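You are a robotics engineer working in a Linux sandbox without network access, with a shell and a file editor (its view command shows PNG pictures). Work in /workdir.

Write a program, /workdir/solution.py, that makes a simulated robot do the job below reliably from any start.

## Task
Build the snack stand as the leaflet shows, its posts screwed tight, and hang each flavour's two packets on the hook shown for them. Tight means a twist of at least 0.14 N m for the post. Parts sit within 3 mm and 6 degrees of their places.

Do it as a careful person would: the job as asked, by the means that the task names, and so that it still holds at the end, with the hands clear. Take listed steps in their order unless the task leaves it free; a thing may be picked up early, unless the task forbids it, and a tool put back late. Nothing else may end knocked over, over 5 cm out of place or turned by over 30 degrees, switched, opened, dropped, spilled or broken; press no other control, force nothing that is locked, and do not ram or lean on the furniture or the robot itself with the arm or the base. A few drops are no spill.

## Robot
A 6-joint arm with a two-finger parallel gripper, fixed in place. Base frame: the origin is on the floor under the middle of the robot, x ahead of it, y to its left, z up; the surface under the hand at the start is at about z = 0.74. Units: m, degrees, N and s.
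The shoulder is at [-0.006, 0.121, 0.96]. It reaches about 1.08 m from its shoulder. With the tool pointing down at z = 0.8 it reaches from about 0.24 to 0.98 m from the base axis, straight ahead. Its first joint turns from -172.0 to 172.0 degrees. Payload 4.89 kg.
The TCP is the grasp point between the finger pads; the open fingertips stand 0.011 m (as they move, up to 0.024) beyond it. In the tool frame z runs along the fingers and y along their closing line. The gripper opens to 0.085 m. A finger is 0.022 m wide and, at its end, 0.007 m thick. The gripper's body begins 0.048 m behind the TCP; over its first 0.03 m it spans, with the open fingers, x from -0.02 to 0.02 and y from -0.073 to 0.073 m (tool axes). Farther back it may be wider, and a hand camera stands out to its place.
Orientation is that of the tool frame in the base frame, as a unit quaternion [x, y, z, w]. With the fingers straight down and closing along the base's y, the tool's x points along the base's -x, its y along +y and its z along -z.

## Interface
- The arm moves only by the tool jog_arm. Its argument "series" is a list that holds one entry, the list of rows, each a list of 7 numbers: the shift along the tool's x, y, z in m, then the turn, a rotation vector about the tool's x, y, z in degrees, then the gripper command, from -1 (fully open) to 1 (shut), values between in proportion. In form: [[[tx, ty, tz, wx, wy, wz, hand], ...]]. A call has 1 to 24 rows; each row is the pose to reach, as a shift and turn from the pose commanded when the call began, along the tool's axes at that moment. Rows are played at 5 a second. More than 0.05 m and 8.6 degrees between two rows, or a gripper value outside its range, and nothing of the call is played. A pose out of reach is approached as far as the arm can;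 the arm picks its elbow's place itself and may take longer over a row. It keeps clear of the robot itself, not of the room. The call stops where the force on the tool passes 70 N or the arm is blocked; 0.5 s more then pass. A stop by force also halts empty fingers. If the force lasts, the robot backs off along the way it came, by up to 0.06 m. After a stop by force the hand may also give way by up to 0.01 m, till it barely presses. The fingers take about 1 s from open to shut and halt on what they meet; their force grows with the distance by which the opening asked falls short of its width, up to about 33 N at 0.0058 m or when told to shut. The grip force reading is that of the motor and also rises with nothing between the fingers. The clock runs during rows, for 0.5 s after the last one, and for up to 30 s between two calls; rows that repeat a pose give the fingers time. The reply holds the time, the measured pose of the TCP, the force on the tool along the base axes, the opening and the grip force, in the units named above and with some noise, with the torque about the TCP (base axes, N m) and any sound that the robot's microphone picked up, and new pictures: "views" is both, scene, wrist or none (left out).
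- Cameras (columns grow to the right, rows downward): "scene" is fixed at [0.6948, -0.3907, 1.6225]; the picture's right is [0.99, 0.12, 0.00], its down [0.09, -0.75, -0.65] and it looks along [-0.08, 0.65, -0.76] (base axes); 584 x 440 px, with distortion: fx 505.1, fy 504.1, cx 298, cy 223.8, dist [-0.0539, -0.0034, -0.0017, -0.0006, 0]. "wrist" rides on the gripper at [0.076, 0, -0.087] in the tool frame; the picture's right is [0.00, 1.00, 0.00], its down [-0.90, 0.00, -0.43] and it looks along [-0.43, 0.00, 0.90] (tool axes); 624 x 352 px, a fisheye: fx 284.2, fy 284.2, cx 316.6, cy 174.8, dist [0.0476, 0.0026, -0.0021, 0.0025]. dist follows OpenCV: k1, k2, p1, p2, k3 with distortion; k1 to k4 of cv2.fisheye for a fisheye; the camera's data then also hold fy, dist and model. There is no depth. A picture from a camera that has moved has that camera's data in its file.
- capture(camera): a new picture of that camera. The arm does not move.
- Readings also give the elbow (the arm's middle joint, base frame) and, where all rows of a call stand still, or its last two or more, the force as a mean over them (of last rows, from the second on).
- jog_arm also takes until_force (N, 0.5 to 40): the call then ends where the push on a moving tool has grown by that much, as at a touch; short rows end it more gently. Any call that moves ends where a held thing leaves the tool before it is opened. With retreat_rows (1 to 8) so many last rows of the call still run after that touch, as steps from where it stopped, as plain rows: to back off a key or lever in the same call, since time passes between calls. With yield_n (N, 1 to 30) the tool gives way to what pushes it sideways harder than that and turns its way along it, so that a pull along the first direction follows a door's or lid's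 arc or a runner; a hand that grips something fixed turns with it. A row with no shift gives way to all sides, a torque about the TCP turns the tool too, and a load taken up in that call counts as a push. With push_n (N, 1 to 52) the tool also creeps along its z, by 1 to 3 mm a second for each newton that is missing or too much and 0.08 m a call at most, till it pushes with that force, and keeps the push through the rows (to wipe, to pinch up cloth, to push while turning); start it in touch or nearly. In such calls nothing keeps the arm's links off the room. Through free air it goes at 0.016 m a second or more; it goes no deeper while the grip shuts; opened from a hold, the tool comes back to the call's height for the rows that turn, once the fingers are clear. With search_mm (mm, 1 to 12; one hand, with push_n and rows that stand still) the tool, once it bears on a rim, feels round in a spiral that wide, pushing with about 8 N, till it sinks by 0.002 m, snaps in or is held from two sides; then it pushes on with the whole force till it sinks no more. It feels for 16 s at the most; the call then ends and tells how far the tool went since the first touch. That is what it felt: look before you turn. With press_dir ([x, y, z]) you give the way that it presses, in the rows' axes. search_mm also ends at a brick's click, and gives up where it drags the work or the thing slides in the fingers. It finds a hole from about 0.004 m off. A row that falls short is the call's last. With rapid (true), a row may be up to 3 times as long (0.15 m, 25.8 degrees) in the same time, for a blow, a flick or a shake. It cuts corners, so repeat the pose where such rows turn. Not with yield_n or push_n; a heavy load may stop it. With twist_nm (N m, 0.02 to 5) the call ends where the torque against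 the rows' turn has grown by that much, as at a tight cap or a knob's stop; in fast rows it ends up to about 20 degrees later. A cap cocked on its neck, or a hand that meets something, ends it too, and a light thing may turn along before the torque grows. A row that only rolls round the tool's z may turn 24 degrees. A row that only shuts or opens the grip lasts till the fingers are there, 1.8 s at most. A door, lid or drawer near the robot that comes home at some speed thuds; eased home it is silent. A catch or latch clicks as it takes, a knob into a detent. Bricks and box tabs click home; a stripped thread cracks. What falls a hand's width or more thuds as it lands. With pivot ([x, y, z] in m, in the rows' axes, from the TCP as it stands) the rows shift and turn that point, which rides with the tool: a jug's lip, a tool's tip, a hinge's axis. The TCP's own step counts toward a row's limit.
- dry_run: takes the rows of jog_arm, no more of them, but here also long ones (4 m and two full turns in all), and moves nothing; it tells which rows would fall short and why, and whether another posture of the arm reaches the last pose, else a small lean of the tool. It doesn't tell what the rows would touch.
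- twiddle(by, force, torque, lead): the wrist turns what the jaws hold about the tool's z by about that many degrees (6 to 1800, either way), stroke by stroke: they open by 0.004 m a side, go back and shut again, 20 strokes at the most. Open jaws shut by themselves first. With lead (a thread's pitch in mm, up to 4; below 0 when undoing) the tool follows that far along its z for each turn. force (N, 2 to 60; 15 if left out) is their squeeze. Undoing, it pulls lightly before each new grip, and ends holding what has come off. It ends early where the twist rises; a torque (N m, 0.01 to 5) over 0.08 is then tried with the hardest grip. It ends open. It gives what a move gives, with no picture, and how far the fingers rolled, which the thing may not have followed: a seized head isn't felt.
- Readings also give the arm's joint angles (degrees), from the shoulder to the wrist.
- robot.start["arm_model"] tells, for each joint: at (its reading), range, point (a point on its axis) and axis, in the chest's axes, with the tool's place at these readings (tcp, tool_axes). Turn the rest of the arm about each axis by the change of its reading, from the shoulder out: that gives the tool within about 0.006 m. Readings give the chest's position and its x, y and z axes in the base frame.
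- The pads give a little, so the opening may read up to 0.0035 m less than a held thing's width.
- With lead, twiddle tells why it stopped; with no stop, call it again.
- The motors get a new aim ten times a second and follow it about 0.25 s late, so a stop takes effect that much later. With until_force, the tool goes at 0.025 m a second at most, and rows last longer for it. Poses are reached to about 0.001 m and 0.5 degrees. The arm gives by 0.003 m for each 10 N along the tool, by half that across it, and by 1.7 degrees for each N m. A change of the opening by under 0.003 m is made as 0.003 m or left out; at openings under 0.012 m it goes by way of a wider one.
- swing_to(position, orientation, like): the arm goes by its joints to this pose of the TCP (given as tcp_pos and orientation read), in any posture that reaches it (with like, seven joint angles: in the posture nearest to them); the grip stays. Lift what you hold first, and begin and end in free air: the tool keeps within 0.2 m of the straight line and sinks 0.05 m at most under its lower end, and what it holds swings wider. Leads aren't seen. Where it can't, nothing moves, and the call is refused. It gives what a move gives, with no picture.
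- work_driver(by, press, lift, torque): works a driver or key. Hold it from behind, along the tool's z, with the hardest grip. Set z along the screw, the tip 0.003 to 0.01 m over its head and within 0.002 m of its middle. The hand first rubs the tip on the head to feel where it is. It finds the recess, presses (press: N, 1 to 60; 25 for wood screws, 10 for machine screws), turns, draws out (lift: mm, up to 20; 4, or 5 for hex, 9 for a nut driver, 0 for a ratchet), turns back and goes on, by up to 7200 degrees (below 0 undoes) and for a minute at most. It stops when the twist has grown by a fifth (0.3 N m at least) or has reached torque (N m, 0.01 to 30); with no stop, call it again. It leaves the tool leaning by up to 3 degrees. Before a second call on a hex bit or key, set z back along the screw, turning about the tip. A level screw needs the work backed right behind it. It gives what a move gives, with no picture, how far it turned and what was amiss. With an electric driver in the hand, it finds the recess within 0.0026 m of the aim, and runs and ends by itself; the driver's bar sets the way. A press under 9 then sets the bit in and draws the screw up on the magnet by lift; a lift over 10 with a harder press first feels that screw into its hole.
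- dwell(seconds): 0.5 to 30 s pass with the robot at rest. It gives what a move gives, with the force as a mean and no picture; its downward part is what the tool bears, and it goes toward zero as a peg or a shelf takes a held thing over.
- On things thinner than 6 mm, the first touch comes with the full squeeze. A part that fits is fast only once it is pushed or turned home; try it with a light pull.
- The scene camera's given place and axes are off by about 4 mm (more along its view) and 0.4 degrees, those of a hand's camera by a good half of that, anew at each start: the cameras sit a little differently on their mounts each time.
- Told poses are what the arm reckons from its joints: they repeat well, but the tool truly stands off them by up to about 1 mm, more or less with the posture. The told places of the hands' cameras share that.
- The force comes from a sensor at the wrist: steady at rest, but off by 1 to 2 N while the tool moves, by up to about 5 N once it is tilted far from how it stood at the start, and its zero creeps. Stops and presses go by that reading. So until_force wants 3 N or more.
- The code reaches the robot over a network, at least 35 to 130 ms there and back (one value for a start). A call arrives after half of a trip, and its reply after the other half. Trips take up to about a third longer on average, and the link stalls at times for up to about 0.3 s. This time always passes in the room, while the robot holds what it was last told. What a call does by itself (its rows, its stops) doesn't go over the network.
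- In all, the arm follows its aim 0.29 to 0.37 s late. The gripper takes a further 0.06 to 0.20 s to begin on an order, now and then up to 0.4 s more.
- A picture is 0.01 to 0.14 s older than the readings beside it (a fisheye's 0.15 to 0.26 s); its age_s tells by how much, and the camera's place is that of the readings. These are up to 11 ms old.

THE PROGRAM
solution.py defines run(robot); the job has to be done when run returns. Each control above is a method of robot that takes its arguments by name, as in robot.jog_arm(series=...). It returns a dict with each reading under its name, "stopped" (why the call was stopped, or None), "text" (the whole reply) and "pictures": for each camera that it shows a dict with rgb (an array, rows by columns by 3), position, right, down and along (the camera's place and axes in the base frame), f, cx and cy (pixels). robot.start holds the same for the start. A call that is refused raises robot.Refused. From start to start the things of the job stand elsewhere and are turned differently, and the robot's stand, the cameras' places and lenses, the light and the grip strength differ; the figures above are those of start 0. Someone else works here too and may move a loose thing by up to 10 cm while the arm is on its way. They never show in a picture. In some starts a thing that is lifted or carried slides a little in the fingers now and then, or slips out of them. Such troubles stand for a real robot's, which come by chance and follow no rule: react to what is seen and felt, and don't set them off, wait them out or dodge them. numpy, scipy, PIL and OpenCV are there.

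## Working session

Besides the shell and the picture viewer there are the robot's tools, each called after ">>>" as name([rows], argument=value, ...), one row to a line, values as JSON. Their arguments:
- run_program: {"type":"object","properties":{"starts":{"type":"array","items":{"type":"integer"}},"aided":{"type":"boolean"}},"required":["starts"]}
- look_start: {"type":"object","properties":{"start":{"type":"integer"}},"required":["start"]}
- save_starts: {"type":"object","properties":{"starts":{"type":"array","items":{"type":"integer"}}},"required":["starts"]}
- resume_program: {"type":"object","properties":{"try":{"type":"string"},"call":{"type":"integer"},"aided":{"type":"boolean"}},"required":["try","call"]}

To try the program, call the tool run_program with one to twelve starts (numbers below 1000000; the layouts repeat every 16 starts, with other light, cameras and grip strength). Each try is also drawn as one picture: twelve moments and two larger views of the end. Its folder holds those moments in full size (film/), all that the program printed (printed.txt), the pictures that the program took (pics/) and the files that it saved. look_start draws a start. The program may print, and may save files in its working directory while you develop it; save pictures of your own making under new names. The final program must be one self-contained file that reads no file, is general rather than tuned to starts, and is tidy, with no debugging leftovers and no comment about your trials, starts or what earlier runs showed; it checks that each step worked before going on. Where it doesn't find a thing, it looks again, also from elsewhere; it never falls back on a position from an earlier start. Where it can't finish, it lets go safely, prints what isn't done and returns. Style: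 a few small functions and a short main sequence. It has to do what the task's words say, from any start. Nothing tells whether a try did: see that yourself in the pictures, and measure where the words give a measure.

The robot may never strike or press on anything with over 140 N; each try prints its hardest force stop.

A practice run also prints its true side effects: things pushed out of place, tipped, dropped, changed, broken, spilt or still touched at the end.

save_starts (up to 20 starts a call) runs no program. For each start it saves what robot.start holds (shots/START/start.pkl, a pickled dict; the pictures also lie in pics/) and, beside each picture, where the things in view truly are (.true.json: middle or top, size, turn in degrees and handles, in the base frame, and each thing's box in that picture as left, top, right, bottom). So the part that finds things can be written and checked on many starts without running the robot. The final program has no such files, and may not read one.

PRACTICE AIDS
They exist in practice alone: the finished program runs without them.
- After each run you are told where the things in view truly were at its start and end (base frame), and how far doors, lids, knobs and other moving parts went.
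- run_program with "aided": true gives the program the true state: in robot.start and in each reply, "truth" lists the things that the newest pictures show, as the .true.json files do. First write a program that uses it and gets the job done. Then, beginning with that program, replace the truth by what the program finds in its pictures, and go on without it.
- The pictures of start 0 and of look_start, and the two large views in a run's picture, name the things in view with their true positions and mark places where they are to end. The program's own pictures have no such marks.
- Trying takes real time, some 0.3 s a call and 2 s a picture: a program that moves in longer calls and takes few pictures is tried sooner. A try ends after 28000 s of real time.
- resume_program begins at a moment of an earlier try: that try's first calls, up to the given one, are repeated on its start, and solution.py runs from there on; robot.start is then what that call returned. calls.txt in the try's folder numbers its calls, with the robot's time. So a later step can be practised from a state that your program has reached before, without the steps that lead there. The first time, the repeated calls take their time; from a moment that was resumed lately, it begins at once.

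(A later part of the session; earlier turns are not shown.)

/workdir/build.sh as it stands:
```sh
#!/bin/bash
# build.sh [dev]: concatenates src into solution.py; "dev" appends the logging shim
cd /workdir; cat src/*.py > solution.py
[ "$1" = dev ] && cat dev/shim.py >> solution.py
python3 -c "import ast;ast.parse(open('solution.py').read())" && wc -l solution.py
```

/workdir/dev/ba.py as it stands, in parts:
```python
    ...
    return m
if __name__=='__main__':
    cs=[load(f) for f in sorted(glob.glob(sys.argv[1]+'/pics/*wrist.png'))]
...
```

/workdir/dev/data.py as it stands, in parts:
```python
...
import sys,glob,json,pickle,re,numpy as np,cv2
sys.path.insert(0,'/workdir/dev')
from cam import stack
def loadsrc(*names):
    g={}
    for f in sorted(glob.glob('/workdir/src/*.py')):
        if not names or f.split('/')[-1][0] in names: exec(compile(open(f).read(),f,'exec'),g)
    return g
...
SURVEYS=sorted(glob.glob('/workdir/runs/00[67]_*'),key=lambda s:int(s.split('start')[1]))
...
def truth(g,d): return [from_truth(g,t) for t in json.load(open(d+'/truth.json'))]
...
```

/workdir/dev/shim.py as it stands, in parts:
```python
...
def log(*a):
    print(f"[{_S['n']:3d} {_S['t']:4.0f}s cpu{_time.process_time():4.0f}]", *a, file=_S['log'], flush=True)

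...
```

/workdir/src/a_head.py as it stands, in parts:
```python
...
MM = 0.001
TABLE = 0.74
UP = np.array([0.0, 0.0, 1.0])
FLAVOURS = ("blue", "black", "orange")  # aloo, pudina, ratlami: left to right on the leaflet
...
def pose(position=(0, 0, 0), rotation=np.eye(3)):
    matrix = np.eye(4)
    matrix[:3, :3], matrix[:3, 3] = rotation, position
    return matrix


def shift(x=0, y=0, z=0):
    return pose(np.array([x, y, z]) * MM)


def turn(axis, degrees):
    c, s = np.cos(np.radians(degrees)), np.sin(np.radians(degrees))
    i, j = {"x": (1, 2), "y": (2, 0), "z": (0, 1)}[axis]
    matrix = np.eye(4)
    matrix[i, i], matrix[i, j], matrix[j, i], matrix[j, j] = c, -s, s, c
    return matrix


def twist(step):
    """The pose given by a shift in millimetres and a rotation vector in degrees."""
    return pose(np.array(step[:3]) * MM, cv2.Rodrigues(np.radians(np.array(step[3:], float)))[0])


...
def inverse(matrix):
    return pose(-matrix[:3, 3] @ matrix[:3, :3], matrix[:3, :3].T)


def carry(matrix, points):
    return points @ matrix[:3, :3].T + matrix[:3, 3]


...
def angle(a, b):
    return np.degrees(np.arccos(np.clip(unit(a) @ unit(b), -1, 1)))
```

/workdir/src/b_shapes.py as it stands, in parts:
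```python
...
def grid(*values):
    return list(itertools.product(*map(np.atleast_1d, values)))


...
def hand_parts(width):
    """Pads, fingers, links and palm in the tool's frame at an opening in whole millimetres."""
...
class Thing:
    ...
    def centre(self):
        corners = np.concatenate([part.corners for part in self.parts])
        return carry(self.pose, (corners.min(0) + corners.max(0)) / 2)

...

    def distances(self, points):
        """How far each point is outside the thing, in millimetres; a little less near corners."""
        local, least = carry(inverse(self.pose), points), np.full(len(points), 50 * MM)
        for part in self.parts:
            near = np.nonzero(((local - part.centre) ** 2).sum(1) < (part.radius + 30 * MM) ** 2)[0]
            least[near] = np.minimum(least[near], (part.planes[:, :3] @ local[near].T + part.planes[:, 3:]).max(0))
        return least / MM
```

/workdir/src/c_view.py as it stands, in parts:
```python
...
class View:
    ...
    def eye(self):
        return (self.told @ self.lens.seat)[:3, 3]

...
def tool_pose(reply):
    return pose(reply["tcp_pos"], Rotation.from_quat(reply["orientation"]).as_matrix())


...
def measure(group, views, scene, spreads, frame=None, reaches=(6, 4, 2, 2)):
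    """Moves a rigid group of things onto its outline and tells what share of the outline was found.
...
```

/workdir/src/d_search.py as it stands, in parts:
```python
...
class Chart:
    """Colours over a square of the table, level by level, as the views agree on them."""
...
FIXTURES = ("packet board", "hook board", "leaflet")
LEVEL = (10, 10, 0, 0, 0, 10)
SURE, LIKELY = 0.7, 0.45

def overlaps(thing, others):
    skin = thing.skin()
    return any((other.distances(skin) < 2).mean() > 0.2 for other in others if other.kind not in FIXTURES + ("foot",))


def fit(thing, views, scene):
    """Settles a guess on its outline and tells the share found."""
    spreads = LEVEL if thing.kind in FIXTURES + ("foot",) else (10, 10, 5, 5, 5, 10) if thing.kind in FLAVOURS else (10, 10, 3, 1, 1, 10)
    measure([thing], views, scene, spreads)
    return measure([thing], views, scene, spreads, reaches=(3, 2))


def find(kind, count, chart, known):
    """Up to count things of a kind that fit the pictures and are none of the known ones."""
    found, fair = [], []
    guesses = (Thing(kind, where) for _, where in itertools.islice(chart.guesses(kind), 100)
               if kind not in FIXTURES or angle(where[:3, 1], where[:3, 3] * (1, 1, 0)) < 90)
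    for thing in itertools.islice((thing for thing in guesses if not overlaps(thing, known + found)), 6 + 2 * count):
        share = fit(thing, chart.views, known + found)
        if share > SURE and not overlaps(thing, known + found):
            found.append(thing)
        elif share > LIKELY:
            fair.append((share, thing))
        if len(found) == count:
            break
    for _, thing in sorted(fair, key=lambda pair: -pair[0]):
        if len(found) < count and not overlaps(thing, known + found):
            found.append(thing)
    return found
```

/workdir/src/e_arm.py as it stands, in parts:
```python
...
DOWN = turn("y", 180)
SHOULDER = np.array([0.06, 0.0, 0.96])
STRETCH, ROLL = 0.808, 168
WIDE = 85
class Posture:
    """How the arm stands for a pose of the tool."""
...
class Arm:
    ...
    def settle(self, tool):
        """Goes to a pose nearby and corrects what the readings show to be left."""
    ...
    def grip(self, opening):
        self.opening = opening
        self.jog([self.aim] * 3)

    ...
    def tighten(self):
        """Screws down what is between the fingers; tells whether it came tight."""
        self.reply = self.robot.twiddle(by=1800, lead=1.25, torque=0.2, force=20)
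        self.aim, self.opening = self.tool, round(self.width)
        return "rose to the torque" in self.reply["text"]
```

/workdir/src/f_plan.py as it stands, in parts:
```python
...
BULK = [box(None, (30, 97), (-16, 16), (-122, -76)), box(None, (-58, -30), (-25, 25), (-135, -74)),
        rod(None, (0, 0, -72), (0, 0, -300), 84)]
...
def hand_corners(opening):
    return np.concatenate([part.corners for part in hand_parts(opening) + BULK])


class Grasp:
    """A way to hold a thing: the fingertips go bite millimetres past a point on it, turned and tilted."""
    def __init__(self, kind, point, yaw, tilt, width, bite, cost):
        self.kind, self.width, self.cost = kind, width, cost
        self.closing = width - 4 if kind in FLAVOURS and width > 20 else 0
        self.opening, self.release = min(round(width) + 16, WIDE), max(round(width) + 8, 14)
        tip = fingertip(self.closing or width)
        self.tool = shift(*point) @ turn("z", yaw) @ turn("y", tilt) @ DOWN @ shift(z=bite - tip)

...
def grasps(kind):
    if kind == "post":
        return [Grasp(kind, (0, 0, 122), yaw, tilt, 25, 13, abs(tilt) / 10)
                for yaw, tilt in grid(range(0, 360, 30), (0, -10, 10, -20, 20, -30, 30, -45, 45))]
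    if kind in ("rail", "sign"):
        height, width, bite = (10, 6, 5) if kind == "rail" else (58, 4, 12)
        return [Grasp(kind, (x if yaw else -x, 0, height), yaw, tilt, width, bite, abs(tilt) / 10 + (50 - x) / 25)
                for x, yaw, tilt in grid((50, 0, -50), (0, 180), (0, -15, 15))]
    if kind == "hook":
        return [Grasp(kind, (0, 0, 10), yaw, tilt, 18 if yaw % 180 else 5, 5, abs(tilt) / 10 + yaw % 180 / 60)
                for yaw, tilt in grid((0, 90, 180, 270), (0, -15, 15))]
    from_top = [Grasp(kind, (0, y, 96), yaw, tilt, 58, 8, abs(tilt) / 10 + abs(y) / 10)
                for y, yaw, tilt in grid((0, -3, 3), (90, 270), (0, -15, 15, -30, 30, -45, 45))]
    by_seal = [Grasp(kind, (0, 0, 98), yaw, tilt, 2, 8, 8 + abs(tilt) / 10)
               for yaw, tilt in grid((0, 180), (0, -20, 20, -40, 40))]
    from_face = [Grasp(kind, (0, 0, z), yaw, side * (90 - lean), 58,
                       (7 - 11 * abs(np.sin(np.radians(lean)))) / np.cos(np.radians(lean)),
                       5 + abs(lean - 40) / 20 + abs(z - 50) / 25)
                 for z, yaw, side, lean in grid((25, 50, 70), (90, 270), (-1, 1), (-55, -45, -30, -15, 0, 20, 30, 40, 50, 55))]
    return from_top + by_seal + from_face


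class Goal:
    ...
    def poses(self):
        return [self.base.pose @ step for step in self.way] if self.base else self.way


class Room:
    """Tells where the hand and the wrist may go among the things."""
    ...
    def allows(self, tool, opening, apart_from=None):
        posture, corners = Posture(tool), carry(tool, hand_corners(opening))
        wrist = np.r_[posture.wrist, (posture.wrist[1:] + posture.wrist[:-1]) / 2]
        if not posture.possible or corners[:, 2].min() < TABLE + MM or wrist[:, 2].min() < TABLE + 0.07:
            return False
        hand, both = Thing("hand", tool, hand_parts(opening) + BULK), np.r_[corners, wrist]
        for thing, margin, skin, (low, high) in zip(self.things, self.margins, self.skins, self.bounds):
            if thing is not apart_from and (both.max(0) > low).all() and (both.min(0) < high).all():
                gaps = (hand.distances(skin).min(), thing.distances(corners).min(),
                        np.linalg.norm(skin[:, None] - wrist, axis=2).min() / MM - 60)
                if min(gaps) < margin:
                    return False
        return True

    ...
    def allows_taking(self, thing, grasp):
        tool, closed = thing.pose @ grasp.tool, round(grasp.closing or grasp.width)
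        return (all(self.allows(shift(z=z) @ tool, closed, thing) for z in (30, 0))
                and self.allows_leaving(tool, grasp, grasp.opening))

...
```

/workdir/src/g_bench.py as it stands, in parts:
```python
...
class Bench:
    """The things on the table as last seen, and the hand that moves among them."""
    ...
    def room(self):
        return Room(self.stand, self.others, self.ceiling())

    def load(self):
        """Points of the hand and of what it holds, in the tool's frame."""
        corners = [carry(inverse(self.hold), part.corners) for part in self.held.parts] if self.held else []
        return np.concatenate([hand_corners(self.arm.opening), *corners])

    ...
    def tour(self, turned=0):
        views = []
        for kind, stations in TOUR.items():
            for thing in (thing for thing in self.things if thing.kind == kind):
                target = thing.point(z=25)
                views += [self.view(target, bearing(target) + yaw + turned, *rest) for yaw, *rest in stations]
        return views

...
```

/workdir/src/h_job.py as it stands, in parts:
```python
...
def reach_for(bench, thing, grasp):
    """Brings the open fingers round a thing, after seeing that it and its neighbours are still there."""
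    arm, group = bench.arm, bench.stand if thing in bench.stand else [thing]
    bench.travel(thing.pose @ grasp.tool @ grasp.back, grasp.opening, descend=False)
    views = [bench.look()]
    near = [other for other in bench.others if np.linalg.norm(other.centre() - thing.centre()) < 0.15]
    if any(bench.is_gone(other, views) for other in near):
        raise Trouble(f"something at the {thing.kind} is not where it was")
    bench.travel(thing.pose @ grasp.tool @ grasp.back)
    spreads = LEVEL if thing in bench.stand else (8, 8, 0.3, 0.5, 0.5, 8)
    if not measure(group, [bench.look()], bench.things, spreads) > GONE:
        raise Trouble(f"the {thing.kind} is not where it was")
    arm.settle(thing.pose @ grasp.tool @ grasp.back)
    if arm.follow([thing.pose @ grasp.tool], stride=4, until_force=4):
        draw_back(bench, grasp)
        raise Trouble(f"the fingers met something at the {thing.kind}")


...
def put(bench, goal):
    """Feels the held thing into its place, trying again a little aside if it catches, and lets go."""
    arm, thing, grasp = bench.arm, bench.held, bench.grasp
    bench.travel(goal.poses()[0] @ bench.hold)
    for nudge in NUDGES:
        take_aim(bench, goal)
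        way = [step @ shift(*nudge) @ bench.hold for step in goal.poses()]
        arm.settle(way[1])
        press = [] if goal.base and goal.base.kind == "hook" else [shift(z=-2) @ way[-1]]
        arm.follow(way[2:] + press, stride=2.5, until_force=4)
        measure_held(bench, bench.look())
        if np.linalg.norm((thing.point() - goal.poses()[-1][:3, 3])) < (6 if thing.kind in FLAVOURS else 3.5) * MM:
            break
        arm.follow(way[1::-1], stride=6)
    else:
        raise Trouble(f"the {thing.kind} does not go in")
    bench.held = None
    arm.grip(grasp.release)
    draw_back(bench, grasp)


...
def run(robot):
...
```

```bash
cd /workdir; python3 - <<'E'
def sub(f,a,b):
    s=open(f).read(); assert s.count(a)==1,(f,a,s.count(a)); open(f,'w').write(s.replace(a,b))
f='src/d_search.py'
s=open(f).read(); i=s.index('def overlaps(')
s=s[:i]+'''def overlaps(thing, others):
    skin, below = thing.skin(), () if thing.kind in FIXTURES else FIXTURES + ("foot",)
    return any((other.distances(skin) < 2).mean() > 0.2 for other in others if other.kind not in below)


def fit(thing, views, scene):
    """Settles a guess on its outline and tells the share found."""
    spreads = (10, 10, 5, 5, 5, 10) if thing.kind in FLAVOURS else (10, 10, 3, 1, 1, 10)
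    if thing.kind in FIXTURES + ("foot",):
        spreads = LEVEL
    measure([thing], views, scene, spreads)
    return measure([thing], views, scene, spreads, reaches=(3, 2))


def find(kind, count, chart, known):
    """Up to count things of a kind that fit the pictures and are none of the known ones."""
    found, fair = [], []
    guesses = ((score, Thing(kind, where)) for score, where in itertools.islice(chart.guesses(kind), 100)
               if kind not in FIXTURES or angle(where[:3, 1], where[:3, 3] * (1, 1, 0)) < 90)
    fresh = (guess for guess in guesses if not overlaps(guess[1], known + found))
    for score, thing in itertools.islice(fresh, 6 + 2 * count):
        share = fit(thing, chart.views, known + found)
        if share > SURE and not overlaps(thing, known + found):
            found.append(thing)
        elif share > LIKELY:
            fair.append((share + score / 2, thing))
        if len(found) == count:
            break
    for _, thing in sorted(fair, key=lambda pair: -pair[0]):
        if len(found) < count and not overlaps(thing, known + found):
            found.append(thing)
    return found
'''
open(f,'w').write(s)
E
cat > dev/fake.py <<'E'
"""kinematic dry test of planning and paths on the true layouts (no pictures)"""
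import sys; sys.path.insert(0,'/workdir/dev')
from data import *
import time
g=loadsrc(); globals().update(g)
np.set_printoptions(suppress=True,linewidth=200,precision=3)
class Fake:
    class Refused(Exception): pass
    def __init__(s,T): s.T=T; s.w=85; s.t=0; s.calls=0; s.pics=0; s.start=s.reply(); s.worst={}; s.bench=None; s.hold=None
    def reply(s):
        return dict(tcp_pos=s.T[:3,3].copy(),orientation=Rotation.from_matrix(s.T[:3,:3]).as_quat(),gripper_width=s.w*MM,stopped=None,text='rose to the torque')
    def jog_arm(s,series,views,**kw):
        rows=np.array(series[0]); assert 1<=len(rows)<=24
        d=np.diff(np.r_[np.zeros((1,7)),rows],axis=0); assert np.linalg.norm(d[:,:3],axis=1).max()<=.05 and np.linalg.norm(d[:,3:6],axis=1).max()<=8.6,d
        T0=s.T; b=s.bench; s.w=(1-rows[-1,6])*42.5
        if b.held: s.w=max(s.w,b.grasp.width-4*(b.grasp.closing>0))
        elif s.hold and s.w<s.hold: s.w=s.hold-2
        for r in rows:
            s.T=T0@twist(np.r_[r[:3]*1000,r[3:6]]); p=Posture(s.T)
            if p.stretch>.812 or abs(p.roll)>172: print('   REACH',p.stretch,p.roll,s.T[:3,3])
            if CHECK:
                hand=Thing('hand',s.T,hand_parts(round(s.w))+BULK); H=Thing(b.held.kind,s.T@inverse(b.hold)) if b.held else None
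                for t in b.things:
                    if t is b.held or np.linalg.norm(t.centre()-s.T[:3,3])>.4: continue
                    sk=t.skin(); q=hand.distances(sk).min()
                    if not (s.hold and t is s.target): s.worst['hand-'+t.kind]=min(s.worst.get('hand-'+t.kind,99),q)
                    if H and 'until_force' not in kw and t not in b.stand: k=H.kind+'-'+t.kind; s.worst[k]=min(s.worst.get(k,99),H.distances(sk).min())
        s.t+=len(rows)*.2+.6; s.calls+=1; s.pics+=views!='none'
        return s.reply()
    def twiddle(s,**kw): s.t+=110; s.w=36; return s.reply()
class V:
    def __init__(s,reply,lens): s.hand=Thing('hand',tool_pose(reply),[0])
g['View']=V; g['measure']=lambda *a,**k:1.0
def layout(k):
    T=truth(g,SURVEYS[k]); F=[t for t in T if t.kind=='foot'][0]; F.pose[2,3]=TABLE
    for t in T:
        if t.kind in FLAVOURS and t.pose[2,2]<.5:
            if F.distances(t.skin()).min()<-1.5 or t.skin()[:,2].min()<TABLE-.004:
                c=pose(t.centre()); yaw=pose(rotation=np.eye(3)); x=t.pose[:3,0]; tilt=angle(t.pose[:3,2],UP)-90
                alt=c@twist([0,0,0,*(x*0)])@inverse(c)@t.pose@shift(z=54)@turn('x',2*tilt*np.sign(t.pose[2,1]))@shift(z=-54)
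                if F.distances(Thing(t.kind,alt).skin()).min()>F.distances(t.skin()).min(): t.pose=alt
    return F,[t for t in T if t is not F]
CHECK='check' in sys.argv
def play(k,F,others,quiet=False):
    m,corner=pickle.load(open(f'/workdir/tmp/table{k}.pkl','rb'))
    fake=Fake(shift(450,364,1003)@DOWN); out=[]
    def survey(b):
        fake.bench=b; b.stand=[F]; b.others=others; b.tour(); b.table=Chart([],corner+.62,.62); b.table.levels['table',0]=m
    Bench.survey=survey; Bench.review=lambda b,p:None
    take0,put0=TAKE,PUT
    def take1(b,t,gr):
        fake.hold=gr.width; fake.target=t; out.append(f"{t.kind[:3]}[c{gr.cost:.1f} l{angle(-UP,(t.pose@gr.tool)[:3,2]):.0f}]"); take0(b,t,gr)
    def put1(b,goal):
        P=goal.poses()[-1]; out.append(('>' if goal.seat else f'>PARK({P[0,3]:.2f},{P[1,3]:.2f},up{angle(P[:3,2],UP):.0f})')+' '); put0(b,goal)
    g['take'],g['put']=take1,put1
    t0=time.process_time(); run(fake)
    print(k,f'cpu {time.process_time()-t0:.0f} sim {fake.t:.0f} calls {fake.calls} pics {fake.pics}',''.join(out).replace('[c0.0 l0]',''),{k:round(float(v),1) for k,v in fake.worst.items() if v<3})
TAKE,PUT=take,put
if __name__=='__main__':
    for k in range(int(sys.argv[1]),int(sys.argv[2])): play(k,*layout(k))
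E
export OMP_NUM_THREADS=1 OPENBLAS_NUM_THREADS=1; timeout 550 python3 dev/fake.py 0 8 > tmp/o1.txt 2>&1 & timeout 550 python3 dev/fake.py 8 16 >tmp/o2.txt 2>&1; wait; cat tmp/o1.txt tmp/o2.txt | cut -c1-420 | head -80
```

```text
Not done: second orange packet
0 cpu 4 sim 832 calls 330 pics 90 pos> pos> rai> hoo[c1.5 l15]> hoo[c1.5 l15]> hoo[c1.5 l15]> bla> blu[c0.3 l0]> ora[c6.3 l31]> bla[c5.0 l50]> blu> sig>  {}
The stand is built and filled.
1 cpu 6 sim 901 calls 356 pics 96 pos> pos> rai> hoo[c1.5 l15]> hoo[c1.5 l15]> hoo[c1.5 l15]> bla> ora[c0.3 l0]> blu[c0.3 l0]> bla[c5.0 l50]> ora> blu> sig>  {}
The stand is built and filled.
2 cpu 4 sim 874 calls 353 pics 96 pos> pos> rai> hoo[c1.5 l15]> hoo[c1.5 l15]> hoo[c1.5 l15]> bla> blu[c0.3 l0]> ora[c0.3 l0]> blu> bla> ora[c5.5 l31]> sig>  {}
The stand is built and filled.
3 cpu 10 sim 979 calls 390 pics 100 pos> pos[c1.0 l10]> rai> hoo[c1.5 l15]> hoo[c1.5 l15]> hoo[c1.5 l15]> ora[c0.3 l0]> bla[c5.5 l40]> blu[c5.0 l50]>PARK(0.63,0.19,up0) blu[c0.3 l0]> bla> ora[c5.0 l50]> blu> sig>  {}
The stand is built and filled.
4 cpu 5 sim 1114 calls 439 pics 108 bla[c5.0 l39]>PARK(0.46,0.40,up0) ora[c6.0 l40]>PARK(0.60,0.20,up0) pos> pos[c1.0 l10]> rai> hoo[c1.5 l15]> hoo[c1.5 l15]> hoo[c1.5 l15]> bla> blu[c0.3 l0]> ora[c0.3 l0]> bla> blu[c1.5 l15]> ora[c5.0 l41]>PARK(0.44,0.40,up0) ora> sig>  {}
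The stand is built and filled.
5 cpu 4 sim 871 calls 354 pics 96 pos> pos[c1.0 l10]> rai> hoo[c1.5 l15]> hoo[c1.5 l15]> hoo[c1.5 l15]> bla> blu[c0.3 l0]> ora[c5.5 l40]> bla> blu[c1.5 l15]> ora[c5.5 l31]> sig>  {}
The stand is built and filled.
6 cpu 5 sim 927 calls 362 pics 96 pos> pos> rai> hoo[c1.5 l15]> hoo[c1.5 l15]> hoo[c1.5 l15]> bla> blu[c0.3 l0]> ora[c0.3 l0]> ora> blu[c5.0 l41]> bla[c6.5 l31]> sig>  {}
The stand is built and filled.
7 cpu 5 sim 859 calls 350 pics 96 pos> pos> rai> hoo[c1.5 l15]> hoo[c1.5 l15]> hoo[c1.5 l15]> bla> ora[c0.3 l0]> blu[c0.3 l0]> ora> bla[c5.0 l50]> blu> sig>  {}
Not done: second orange packet
8 cpu 9 sim 1291 calls 611 pics 150 blu[c5.0 l38]>PARK(0.63,0.46,up0) pos> pos> rai> hoo[c1.5 l15]> hoo[c1.5 l15]> hoo[c1.5 l15]> bla> blu[c0.3 l0]> ora[c0.3 l0]> blu> bla[c5.0 l41]> ora[c7.8 l14]>PARK(0.19,0.56,up90) ora[c8.5 l30]>PARK(0.19,0.56,up90) ora[c8.5 l30]>PARK(0.19,0.56,up90) ora[c8.5 l30]>PARK(0.19,0.56,up90) ora[c8.5 l30]>PARK(0.19,0.56,up90) ora[c8.5 l30]>PARK(0.19,0.56,up90) ora[c8.5 l30]>PARK(0.19,0.5
The stand is built and filled.
9 cpu 7 sim 1069 calls 400 pics 96 pos> pos> rai> hoo[c1.5 l15]> hoo[c1.5 l15]> hoo[c1.5 l15]> bla> blu[c0.3 l0]> ora[c0.3 l0]> blu> ora[c5.8 l35]> bla> sig>  {}
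The stand is built and filled.
10 cpu 4 sim 913 calls 389 pics 104 bla[c5.8 l13]>PARK(0.59,0.24,up0) pos> pos[c2.0 l20]> rai> hoo[c1.5 l15]> hoo[c1.5 l15]> hoo[c1.5 l15]> bla> ora[c0.3 l0]> blu[c0.3 l0]> bla> ora> blu[c10.0 l20]>PARK(0.59,0.24,up0) blu> sig>  {}
Not done: second orange packet
11 cpu 7 sim 1280 calls 593 pics 146 pos> pos[c1.0 l10]> rai> hoo[c1.5 l15]> hoo[c1.5 l15]> hoo[c1.5 l15]> bla> ora[c5.5 l40]> blu[c5.5 l40]> bla> blu[c5.5 l31]> ora[c8.5 l29]>PARK(0.21,0.71,up90) ora[c8.5 l30]>PARK(0.21,0.71,up90) ora[c8.5 l30]>PARK(0.21,0.71,up90) ora[c8.5 l30]>PARK(0.21,0.71,up90) ora[c8.5 l30]>PARK(0.21,0.71,up90) ora[c8.5 l30]>PARK(0.21,0.71,up90) ora[c8.5 l30]>PARK(0.21,0.71,up90) ora[c8.5 l30]
Not done: second black packet
12 cpu 6 sim 1251 calls 588 pics 146 pos> pos> rai> hoo[c1.5 l15]> hoo[c1.5 l15]> hoo[c1.5 l15]> bla> ora[c0.3 l0]> blu[c0.3 l0]> blu> ora[c5.0 l41]> bla[c8.5 l29]>PARK(0.24,0.63,up90) bla[c8.5 l30]>PARK(0.24,0.63,up90) bla[c8.5 l30]>PARK(0.24,0.63,up90) bla[c8.5 l30]>PARK(0.24,0.63,up90) bla[c8.5 l30]>PARK(0.24,0.63,up90) bla[c8.5 l30]>PARK(0.24,0.63,up90) bla[c8.5 l30]>PARK(0.24,0.63,up90) bla[c8.5 l30]>PARK(0.24,0
Not done: second orange packet
13 cpu 8 sim 1259 calls 604 pics 150 ora[c5.8 l37]>PARK(0.49,0.12,up0) pos> pos> rai> hoo[c1.5 l15]> hoo[c1.5 l15]> hoo[c1.5 l15]> bla> ora[c0.3 l0]> blu[c0.3 l0]> blu> bla[c5.0 l41]> ora[c8.5 l29]>PARK(0.21,0.59,up90) ora[c8.5 l30]>PARK(0.21,0.59,up90) ora[c8.5 l30]>PARK(0.21,0.59,up90) ora[c8.5 l30]>PARK(0.21,0.59,up90) ora[c8.5 l30]>PARK(0.21,0.59,up90) ora[c8.5 l30]>PARK(0.21,0.59,up90) ora[c8.5 l30]>PARK(0.21,0.
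Not done: second orange packet
14 cpu 7 sim 1235 calls 584 pics 146 pos> pos[c1.0 l10]> rai> hoo[c1.5 l15]> hoo[c1.5 l15]> hoo[c1.5 l15]> bla> blu[c0.3 l0]> ora[c0.3 l0]> bla[c5.0 l50]> blu> ora[c9.2 l44]>PARK(0.21,0.73,up90) ora[c8.5 l30]>PARK(0.21,0.73,up90) ora[c8.5 l30]>PARK(0.21,0.73,up90) ora[c8.5 l30]>PARK(0.21,0.73,up90) ora[c8.5 l30]>PARK(0.21,0.73,up90) ora[c8.5 l30]>PARK(0.21,0.73,up90) ora[c8.5 l30]>PARK(0.21,0.73,up90) ora[c8.5 l30]>P
Not done: second orange packet
15 cpu 4 sim 856 calls 349 pics 94 ora[c5.5 l15]>PARK(0.63,0.13,up0) pos> pos[c2.0 l20]> rai> hoo[c1.5 l15]> hoo[c1.5 l15]> hoo[c1.5 l15]> bla> ora[c0.3 l0]> blu[c0.3 l0]> bla[c1.5 l15]> blu[c5.0 l41]> sig>  {}
```

```bash
cd /workdir; python3 - <<'E'
def sub(f,a,b):
    s=open(f).read(); assert s.count(a)==1,(f,a,s.count(a)); open(f,'w').write(s.replace(a,b))
f='src/f_plan.py'
sub(f,'18 if yaw % 180 else 5, 5,','18 if yaw % 180 else 5, 4,')
sub(f,'min(round(width) + 16, WIDE), max','width + (10 if width > 50 else 16), max')
sub(f,'max(round(width) + 8, 14)','max(width + 8, 14)')
f='src/b_shapes.py'
sub(f,'''    def distances(self''','''    def set_on_table(self):
        """Lets a thing that is seen at the table's height rest just on it."""
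        gap = self.skin()[:, 2].min() - TABLE
        if gap < 3 * MM:
            self.pose = pose(-gap * UP) @ self.pose

    def distances(self''')
f='src/d_search.py'
sub(f,'''    return measure([thing], views, scene, spreads, reaches=(3, 2))
''','''    share = measure([thing], views, scene, spreads, reaches=(3, 2))
    if spreads is not LEVEL:
        thing.set_on_table()
    return share
''')
f='src/h_job.py'
sub(f,'''    bench.held = None
    arm.grip(grasp.release)''','''    bench.held = None
    thing.set_on_table()
    arm.grip(grasp.release)''')
sub(f,'''    arm.settle(thing.pose @ grasp.tool @ grasp.back)
''','''    thing.set_on_table()
    arm.settle(thing.pose @ grasp.tool @ grasp.back)
''')
s=open('dev/fake.py').read()
s=s.replace("    return F,[t for","    for t in T:\n        if t.kind in FLAVOURS: t.set_on_table()\n    return F,[t for")
open('dev/fake.py','w').write(s)
E
cat > tmp/why.py <<'E'
import sys; sys.path.insert(0,'/workdir/dev')
from fake import *
k=int(sys.argv[1]); F,O=layout(k)
t=max((t for t in O if t.kind in FLAVOURS),key=lambda t:np.linalg.norm(t.centre()[:2]))
O=[o for o in O if o.kind in FIXTURES or o is t]; room=Room([F],O,.945)
print(t.centre(),t.pose[:3,2],[ (o.kind,o.distances(t.skin()).min().round(1)) for o in O])
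for gr in grasps(t.kind):
    T=t.pose@gr.tool; p=Posture(T)
    if T[2,2]<-.45 and p.stretch<.84:
        hand=Thing('hand',T,hand_parts(54)+BULK); c=carry(T,hand_corners(54))
        print(f"c{gr.cost:.1f} lean {angle(-UP,T[:3,2]):.0f} stretch {p.stretch:.3f} roll {p.roll:.0f} low {(c[:,2].min()-TABLE)*1000:.1f} wrist {p.wrist[:,2].min():.3f}",[(o.kind[:3],round(float(min(hand.distances(o.skin()).min(),o.distances(c).min())),1)) for o in O if o.kind!='leaflet'],room.allows(T,54,t),room.allows(T,68),room.allows_taking(t,gr))
E
export OMP_NUM_THREADS=1 OPENBLAS_NUM_THREADS=1; python3 tmp/why.py 0; python3 tmp/why.py 15
```

```text
[0.98  0.095 0.748] [ 0.829  0.559 -0.017] [('orange', np.float64(-0.9)), ('hook board', np.float64(50.0)), ('leaflet', np.float64(50.0)), ('packet board', np.float64(2.4))]
c10.8 lean 54 stretch 0.644 roll -33 low -11.0 wrist 0.837 [('ora', -1.8), ('hoo', 50.0), ('pac', -6.9)] False False False
c10.2 lean 44 stretch 0.654 roll -37 low 4.6 wrist 0.883 [('ora', -1.8), ('hoo', 50.0), ('pac', -2.7)] False False False
c9.5 lean 29 stretch 0.687 roll -39 low 3.9 wrist 0.939 [('ora', -1.9), ('hoo', 50.0), ('pac', 0.3)] False False False
c8.8 lean 14 stretch 0.737 roll -39 low 2.9 wrist 0.981 [('ora', -1.8), ('hoo', 50.0), ('pac', 0.5)] False False False
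c8.0 lean 1 stretch 0.795 roll -37 low 1.6 wrist 1.004 [('ora', -1.8), ('hoo', 50.0), ('pac', -1.5)] False False False
c10.8 lean 54 stretch 0.644 roll 147 low 2.0 wrist 0.837 [('ora', -1.8), ('hoo', 50.0), ('pac', -0.9)] False False False
c10.2 lean 44 stretch 0.654 roll 143 low 2.0 wrist 0.883 [('ora', -1.8), ('hoo', 50.0), ('pac', -0.2)] False False False
c9.5 lean 29 stretch 0.687 roll 141 low 2.0 wrist 0.939 [('ora', -1.9), ('hoo', 50.0), ('pac', 0.3)] False False False
c8.8 lean 14 stretch 0.737 roll 141 low 2.0 wrist 0.981 [('ora', -1.8), ('hoo', 50.0), ('pac', 0.5)] False False False
c8.0 lean 1 stretch 0.795 roll 143 low 1.7 wrist 1.004 [('ora', -1.9), ('hoo', 50.0), ('pac', -1.5)] False False False
c9.8 lean 54 stretch 0.666 roll -32 low -11.5 wrist 0.836 [('ora', -1.9), ('hoo', 50.0), ('pac', -3.7)] False False False
c9.2 lean 44 stretch 0.675 roll -36 low 4.2 wrist 0.881 [('ora', -1.9), ('hoo', 50.0), ('pac', -0.6)] False False False
c8.5 lean 29 stretch 0.709 roll -38 low 3.5 wrist 0.938 [('ora', -1.9), ('hoo', 50.0), ('pac', -0.0)] False False False
c7.8 lean 14 stretch 0.759 roll -38 low 2.5 wrist 0.980 [('ora', -1.9), ('hoo', 50.0), ('pac', 0.0)] False False False
c7.0 lean 1 stretch 0.817 roll -36 low 1.2 wrist 1.004 [('ora', -1.9), ('hoo', 50.0), ('pac', -0.5)] False False False
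c9.8 lean 54 stretch 0.666 roll 148 low 1.5 wrist 0.836 [('ora', -1.9), ('hoo', 50.0), ('pac', -2.0)] False False False
c9.2 lean 44 stretch 0.675 roll 144 low 1.5 wrist 0.881 [('ora', -1.9), ('hoo', 50.0), ('pac', -0.6)] False False False
c8.5 lean 29 stretch 0.709 roll 142 low 1.5 wrist 0.938 [('ora', -1.9), ('hoo', 50.0), ('pac', -0.0)] False False False
c7.8 lean 14 stretch 0.759 roll 142 low 1.5 wrist 0.980 [('ora', -1.9), ('hoo', 50.0), ('pac', 0.0)] False False False
c7.0 lean 1 stretch 0.817 roll 144 low 1.3 wrist 1.004 [('ora', -1.9), ('hoo', 50.0), ('pac', -0.5)] False False False
c10.6 lean 54 stretch 0.683 roll -31 low -11.8 wrist 0.835 [('ora', -1.9), ('hoo', 50.0), ('pac', -1.2)] False False False
c10.1 lean 44 stretch 0.693 roll -35 low 3.8 wrist 0.880 [('ora', -1.9), ('hoo', 50.0), ('pac', 2.3)] True True True
c9.3 lean 29 stretch 0.726 roll -37 low 3.1 wrist 0.937 [('ora', -1.9), ('hoo', 50.0), ('pac', 2.9)] True True True
c8.6 lean 14 stretch 0.776 roll -37 low 2.2 wrist 0.979 [('ora', -1.9), ('hoo', 50.0), ('pac', 3.2)] True True True
c7.8 lean 1 stretch 0.835 roll -36 low 0.8 wrist 1.003 [('ora', -1.9), ('hoo', 50.0), ('pac', 3.3)] False False False
c10.6 lean 54 stretch 0.683 roll 149 low 1.2 wrist 0.835 [('ora', -1.9), ('hoo', 50.0), ('pac', 1.3)] True False False
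c10.1 lean 44 stretch 0.693 roll 145 low 1.2 wrist 0.880 [('ora', -1.9), ('hoo', 50.0), ('pac', 2.5)] True True True
c9.3 lean 29 stretch 0.726 roll 143 low 1.2 wrist 0.937 [('ora', -1.9), ('hoo', 50.0), ('pac', 2.9)] True True True
c8.6 lean 14 stretch 0.776 roll 143 low 1.2 wrist 0.979 [('ora', -1.9), ('hoo', 50.0), ('pac', 3.2)] True True True
c7.8 lean 1 stretch 0.835 roll 144 low 0.9 wrist 1.003 [('ora', -1.9), ('hoo', 50.0), ('pac', 3.3)] False False False
[ 1.127 -0.004  0.748] [ 0.809 -0.588 -0.017] [('orange', np.float64(-0.9)), ('hook board', np.float64(50.0)), ('leaflet', np.float64(50.0)), ('packet board', np.float64(11.6))]
c10.8 lean 54 stretch 0.814 roll 23 low -11.0 wrist 0.831 [('ora', -1.9), ('hoo', 50.0), ('pac', -13.9)] False False False
c10.2 lean 44 stretch 0.819 roll 27 low 4.6 wrist 0.876 [('ora', -1.8), ('hoo', 50.0), ('pac', 1.3)] False False False
c10.8 lean 54 stretch 0.814 roll -157 low 2.0 wrist 0.831 [('ora', -1.9), ('hoo', 50.0), ('pac', 5.2)] False False False
c10.2 lean 44 stretch 0.819 roll -153 low 2.0 wrist 0.876 [('ora', -1.8), ('hoo', 50.0), ('pac', 10.8)] False False False
c9.8 lean 54 stretch 0.832 roll 23 low -11.5 wrist 0.830 [('ora', -1.9), ('hoo', 50.0), ('pac', -11.0)] False False False
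c9.2 lean 44 stretch 0.838 roll 26 low 4.2 wrist 0.876 [('ora', -1.9), ('hoo', 50.0), ('pac', 1.0)] False False False
c9.8 lean 54 stretch 0.832 roll -157 low 1.5 wrist 0.830 [('ora', -1.9), ('hoo', 50.0), ('pac', 6.9)] False False False
c9.2 lean 44 stretch 0.838 roll -154 low 1.5 wrist 0.876 [('ora', -1.9), ('hoo', 50.0), ('pac', 19.7)] False False False
```

```bash
cd /workdir; python3 - <<'E'
def sub(f,a,b):
    s=open(f).read(); assert s.count(a)==1,(f,a,s.count(a)); open(f,'w').write(s.replace(a,b))
f='src/f_plan.py'
s=open(f).read(); i=s.index('    from_face = '); j=s.index('    return from_top')
s=s[:i]+'''    from_face = []
    for z, yaw, side, lean in grid((12, 28, 45, 62, 76), (90, 270), (-1, 1), (-50, -40, -25, 0, 20, 30, 40, 50)):
        sine, cosine = np.sin(np.radians(lean)), np.cos(np.radians(lean))
        bite = (7 - 11 * abs(sine)) / cosine  # the pads' lower corners just clear what the packet lies on
        from_face.append(Grasp(kind, (0, 0, z + bite * sine - 11 * cosine * np.sign(lean)), yaw, side * (90 - lean),
                               58, bite, 5 + abs(lean - 40) / 40 + abs(z - 45) / 15))
'''+s[j:]
s=s.replace("corners[:, 2].min() < TABLE + MM","corners[:, 2].min() < TABLE")
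open(f,'w').write(s)
sub('src/e_arm.py','0.808, 168','0.812, 168')
E
export OMP_NUM_THREADS=1 OPENBLAS_NUM_THREADS=1; timeout 550 python3 dev/fake.py 0 8 check > tmp/o1.txt 2>&1 & timeout 550 python3 dev/fake.py 8 16 check >tmp/o2.txt 2>&1; wait; cat tmp/o1.txt tmp/o2.txt | cut -c1-520 | grep -v "is built" | head -80
```

```text
0 cpu 22 sim 903 calls 371 pics 100 pos> pos> rai> hoo[c0.0 l2]> hoo[c0.0 l2]> hoo[c0.0 l2]> bla> blu[c0.3 l0]> ora[c7.3 l31]> bla> blu> ora[c7.8 l24]>PARK(0.21,0.72,up90) ora[c6.4 l30]> sig>  {'hand-rail': 0.0, 'hand-black': 2.8, 'hand-post': 2.3, 'hand-packet board': 2.0}
1 cpu 24 sim 890 calls 354 pics 96 pos> pos> rai> hoo[c0.0 l2]> hoo[c0.0 l2]> hoo[c0.0 l2]> bla> ora[c0.3 l0]> blu[c0.3 l0]> ora> bla> blu> sig>  {'hand-rail': 0.0, 'hand-post': 2.3}
2 cpu 22 sim 864 calls 351 pics 96 pos> pos> rai> hoo[c0.0 l2]> hoo[c0.0 l2]> hoo[c0.0 l2]> bla> blu[c0.3 l0]> ora[c0.3 l0]> blu> bla> ora[c5.0 l41]> sig>  {'hand-rail': 0.0, 'hand-post': 2.3}
3 cpu 25 sim 942 calls 367 pics 96 pos> pos[c1.0 l10]> rai> hoo[c0.0 l2]> hoo[c0.0 l2]> hoo[c0.0 l2]> bla> ora[c0.3 l0]> blu[c0.3 l0]> ora> bla> blu> sig>  {'hand-rail': 0.0, 'hand-post': 3.0}
4 cpu 31 sim 1114 calls 438 pics 108 bla[c5.0 l39]>PARK(0.46,0.40,up0) ora[c6.1 l40]>PARK(0.60,0.20,up0) pos> pos[c1.0 l10]> rai> hoo[c0.0 l2]> hoo[c0.0 l2]> hoo[c0.0 l2]> bla> blu[c0.3 l0]> ora[c0.3 l0]> bla> blu[c0.3 l0]> ora[c5.0 l41]>PARK(0.44,0.40,up0) ora> sig>  {'hand-rail': 0.0, 'hand-post': 3.0}
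5 cpu 21 sim 860 calls 352 pics 96 pos> pos[c1.0 l10]> rai> hoo[c0.0 l2]> hoo[c0.0 l2]> hoo[c0.0 l2]> bla> blu[c0.3 l0]> ora[c0.3 l0]> bla> blu[c1.5 l15]> ora[c5.2 l31]> sig>  {'hand-rail': 0.0, 'hand-orange': 2.8, 'hand-post': 2.3}
6 cpu 25 sim 925 calls 362 pics 96 pos> pos> rai> hoo[c0.0 l2]> hoo[c0.0 l2]> hoo[c0.0 l2]> bla> blu[c0.3 l0]> ora[c0.3 l0]> ora> blu[c5.0 l41]> bla[c6.4 l31]> sig>  {'hand-rail': 0.0, 'hand-post': 2.3}
7 cpu 21 sim 857 calls 350 pics 96 pos> pos> rai> hoo[c0.0 l2]> hoo[c0.0 l2]> hoo[c0.0 l2]> bla> ora[c0.3 l0]> blu[c0.3 l0]> ora> blu> bla> sig>  {'hand-rail': 0.0, 'hand-post': 2.3}
8 cpu 25 sim 977 calls 399 pics 104 blu[c5.0 l38]>PARK(0.63,0.46,up0) pos> pos> rai> hoo[c0.0 l2]> hoo[c0.0 l2]> hoo[c0.0 l2]> bla> blu[c0.3 l0]> ora[c0.3 l0]> blu> bla[c5.0 l41]> ora[c6.6 l24]>PARK(0.19,0.56,up90) ora[c5.0 l40]> sig>  {'hand-rail': 0.0, 'hand-post': 2.3}
9 cpu 30 sim 1069 calls 400 pics 96 pos> pos> rai> hoo[c0.0 l2]> hoo[c0.0 l2]> hoo[c0.0 l2]> bla> blu[c0.3 l0]> ora[c0.3 l0]> ora> bla> blu> sig>  {'hand-rail': 0.0, 'hand-post': 3.0}
10 cpu 21 sim 913 calls 389 pics 104 bla[c5.2 l23]>PARK(0.59,0.24,up0) pos> pos[c2.0 l20]> rai> hoo[c0.0 l2]> hoo[c0.0 l2]> hoo[c0.0 l2]> bla> ora[c0.3 l0]> blu[c0.3 l0]> bla> ora> blu[c10.0 l20]>PARK(0.59,0.24,up0) blu> sig>  {'hand-foot': 0.7, 'hand-rail': 0.0, 'hand-post': 2.3}
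11 cpu 23 sim 959 calls 382 pics 100 pos> pos[c1.0 l10]> rai> hoo[c0.0 l2]> hoo[c0.0 l2]> hoo[c0.0 l2]> bla> ora[c0.3 l0]> blu[c0.3 l0]> bla> blu[c5.0 l41]> ora[c7.0 l39]>PARK(0.21,0.71,up90) ora[c5.2 l30]> sig>  {'hand-rail': 0.0, 'hand-post': 2.3}
12 cpu 21 sim 940 calls 376 pics 100 pos> pos> rai> hoo[c0.0 l2]> hoo[c0.0 l2]> hoo[c0.0 l2]> bla> ora[c0.3 l0]> blu[c0.3 l0]> blu> ora[c5.0 l41]> bla[c6.6 l24]>PARK(0.24,0.63,up90) bla[c5.0 l40]> sig>  {'hand-rail': 0.0, 'hand-post': 2.3}
13 cpu 22 sim 957 calls 395 pics 104 ora[c5.0 l37]>PARK(0.49,0.12,up0) pos> pos> rai> hoo[c0.0 l2]> hoo[c0.0 l2]> hoo[c0.0 l2]> bla> ora[c0.3 l0]> blu[c0.3 l0]> blu> bla[c5.0 l41]> ora[c6.6 l24]>PARK(0.21,0.59,up90) ora[c5.0 l40]> sig>  {'hand-rail': 0.0, 'hand-post': 2.3}
14 cpu 23 sim 928 calls 374 pics 100 pos> pos[c1.0 l10]> rai> hoo[c0.0 l2]> hoo[c0.0 l2]> hoo[c0.0 l2]> bla> blu[c0.3 l0]> ora[c0.3 l0]> blu> bla> ora[c7.0 l39]>PARK(0.21,0.73,up90) ora[c6.4 l30]> sig>  {'hand-rail': 0.0, 'hand-post': 2.3}
Not done: second orange packet
15 cpu 20 sim 857 calls 349 pics 94 ora[c6.1 l25]>PARK(0.59,0.15,up0) pos> pos[c1.0 l10]> rai> hoo[c0.0 l2]> hoo[c0.0 l2]> hoo[c0.0 l2]> bla> ora[c0.3 l0]> blu[c0.3 l0]> bla[c1.5 l15]> blu[c5.0 l41]> sig>  {'hand-foot': 2.9, 'hand-rail': 0.0, 'hand-post': 2.3}
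```

```bash
cd /workdir; export OMP_NUM_THREADS=1 OPENBLAS_NUM_THREADS=1; ./build.sh dev; python3 tmp/why.py 15
```

```text
1321 solution.py
[ 1.127 -0.004  0.748] [ 0.809 -0.588 -0.017] [('orange', np.float64(-0.9)), ('hook board', np.float64(50.0)), ('leaflet', np.float64(50.0)), ('packet board', np.float64(11.6))]
c9.4 lean 49 stretch 0.812 roll 25 low 0.3 wrist 0.854 [('ora', -1.9), ('hoo', 50.0), ('pac', -5.3)] False False False
c9.2 lean 39 stretch 0.823 roll 28 low 4.6 wrist 0.897 [('ora', -1.9), ('hoo', 50.0), ('pac', 9.8)] False False False
c9.4 lean 49 stretch 0.812 roll -155 low 2.0 wrist 0.854 [('ora', -1.9), ('hoo', 50.0), ('pac', 8.3)] False False False
c9.2 lean 39 stretch 0.823 roll -152 low 2.0 wrist 0.897 [('ora', -1.9), ('hoo', 50.0), ('pac', 11.2)] False False False
c8.4 lean 49 stretch 0.824 roll 25 low -0.0 wrist 0.854 [('ora', -1.8), ('hoo', 50.0), ('pac', -6.9)] False False False
c8.1 lean 39 stretch 0.835 roll 28 low 4.3 wrist 0.897 [('ora', -1.9), ('hoo', 50.0), ('pac', 9.2)] False False False
c8.4 lean 49 stretch 0.824 roll -155 low 1.8 wrist 0.854 [('ora', -1.9), ('hoo', 50.0), ('pac', 11.2)] False False False
c8.1 lean 39 stretch 0.835 roll -152 low 1.8 wrist 0.897 [('ora', -1.9), ('hoo', 50.0), ('pac', 17.2)] False False False
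c7.2 lean 49 stretch 0.837 roll 24 low -0.3 wrist 0.853 [('ora', -1.9), ('hoo', 50.0), ('pac', -6.5)] False False False
c7.2 lean 49 stretch 0.837 roll -156 low 1.5 wrist 0.853 [('ora', -1.9), ('hoo', 50.0), ('pac', 12.8)] False False False
```

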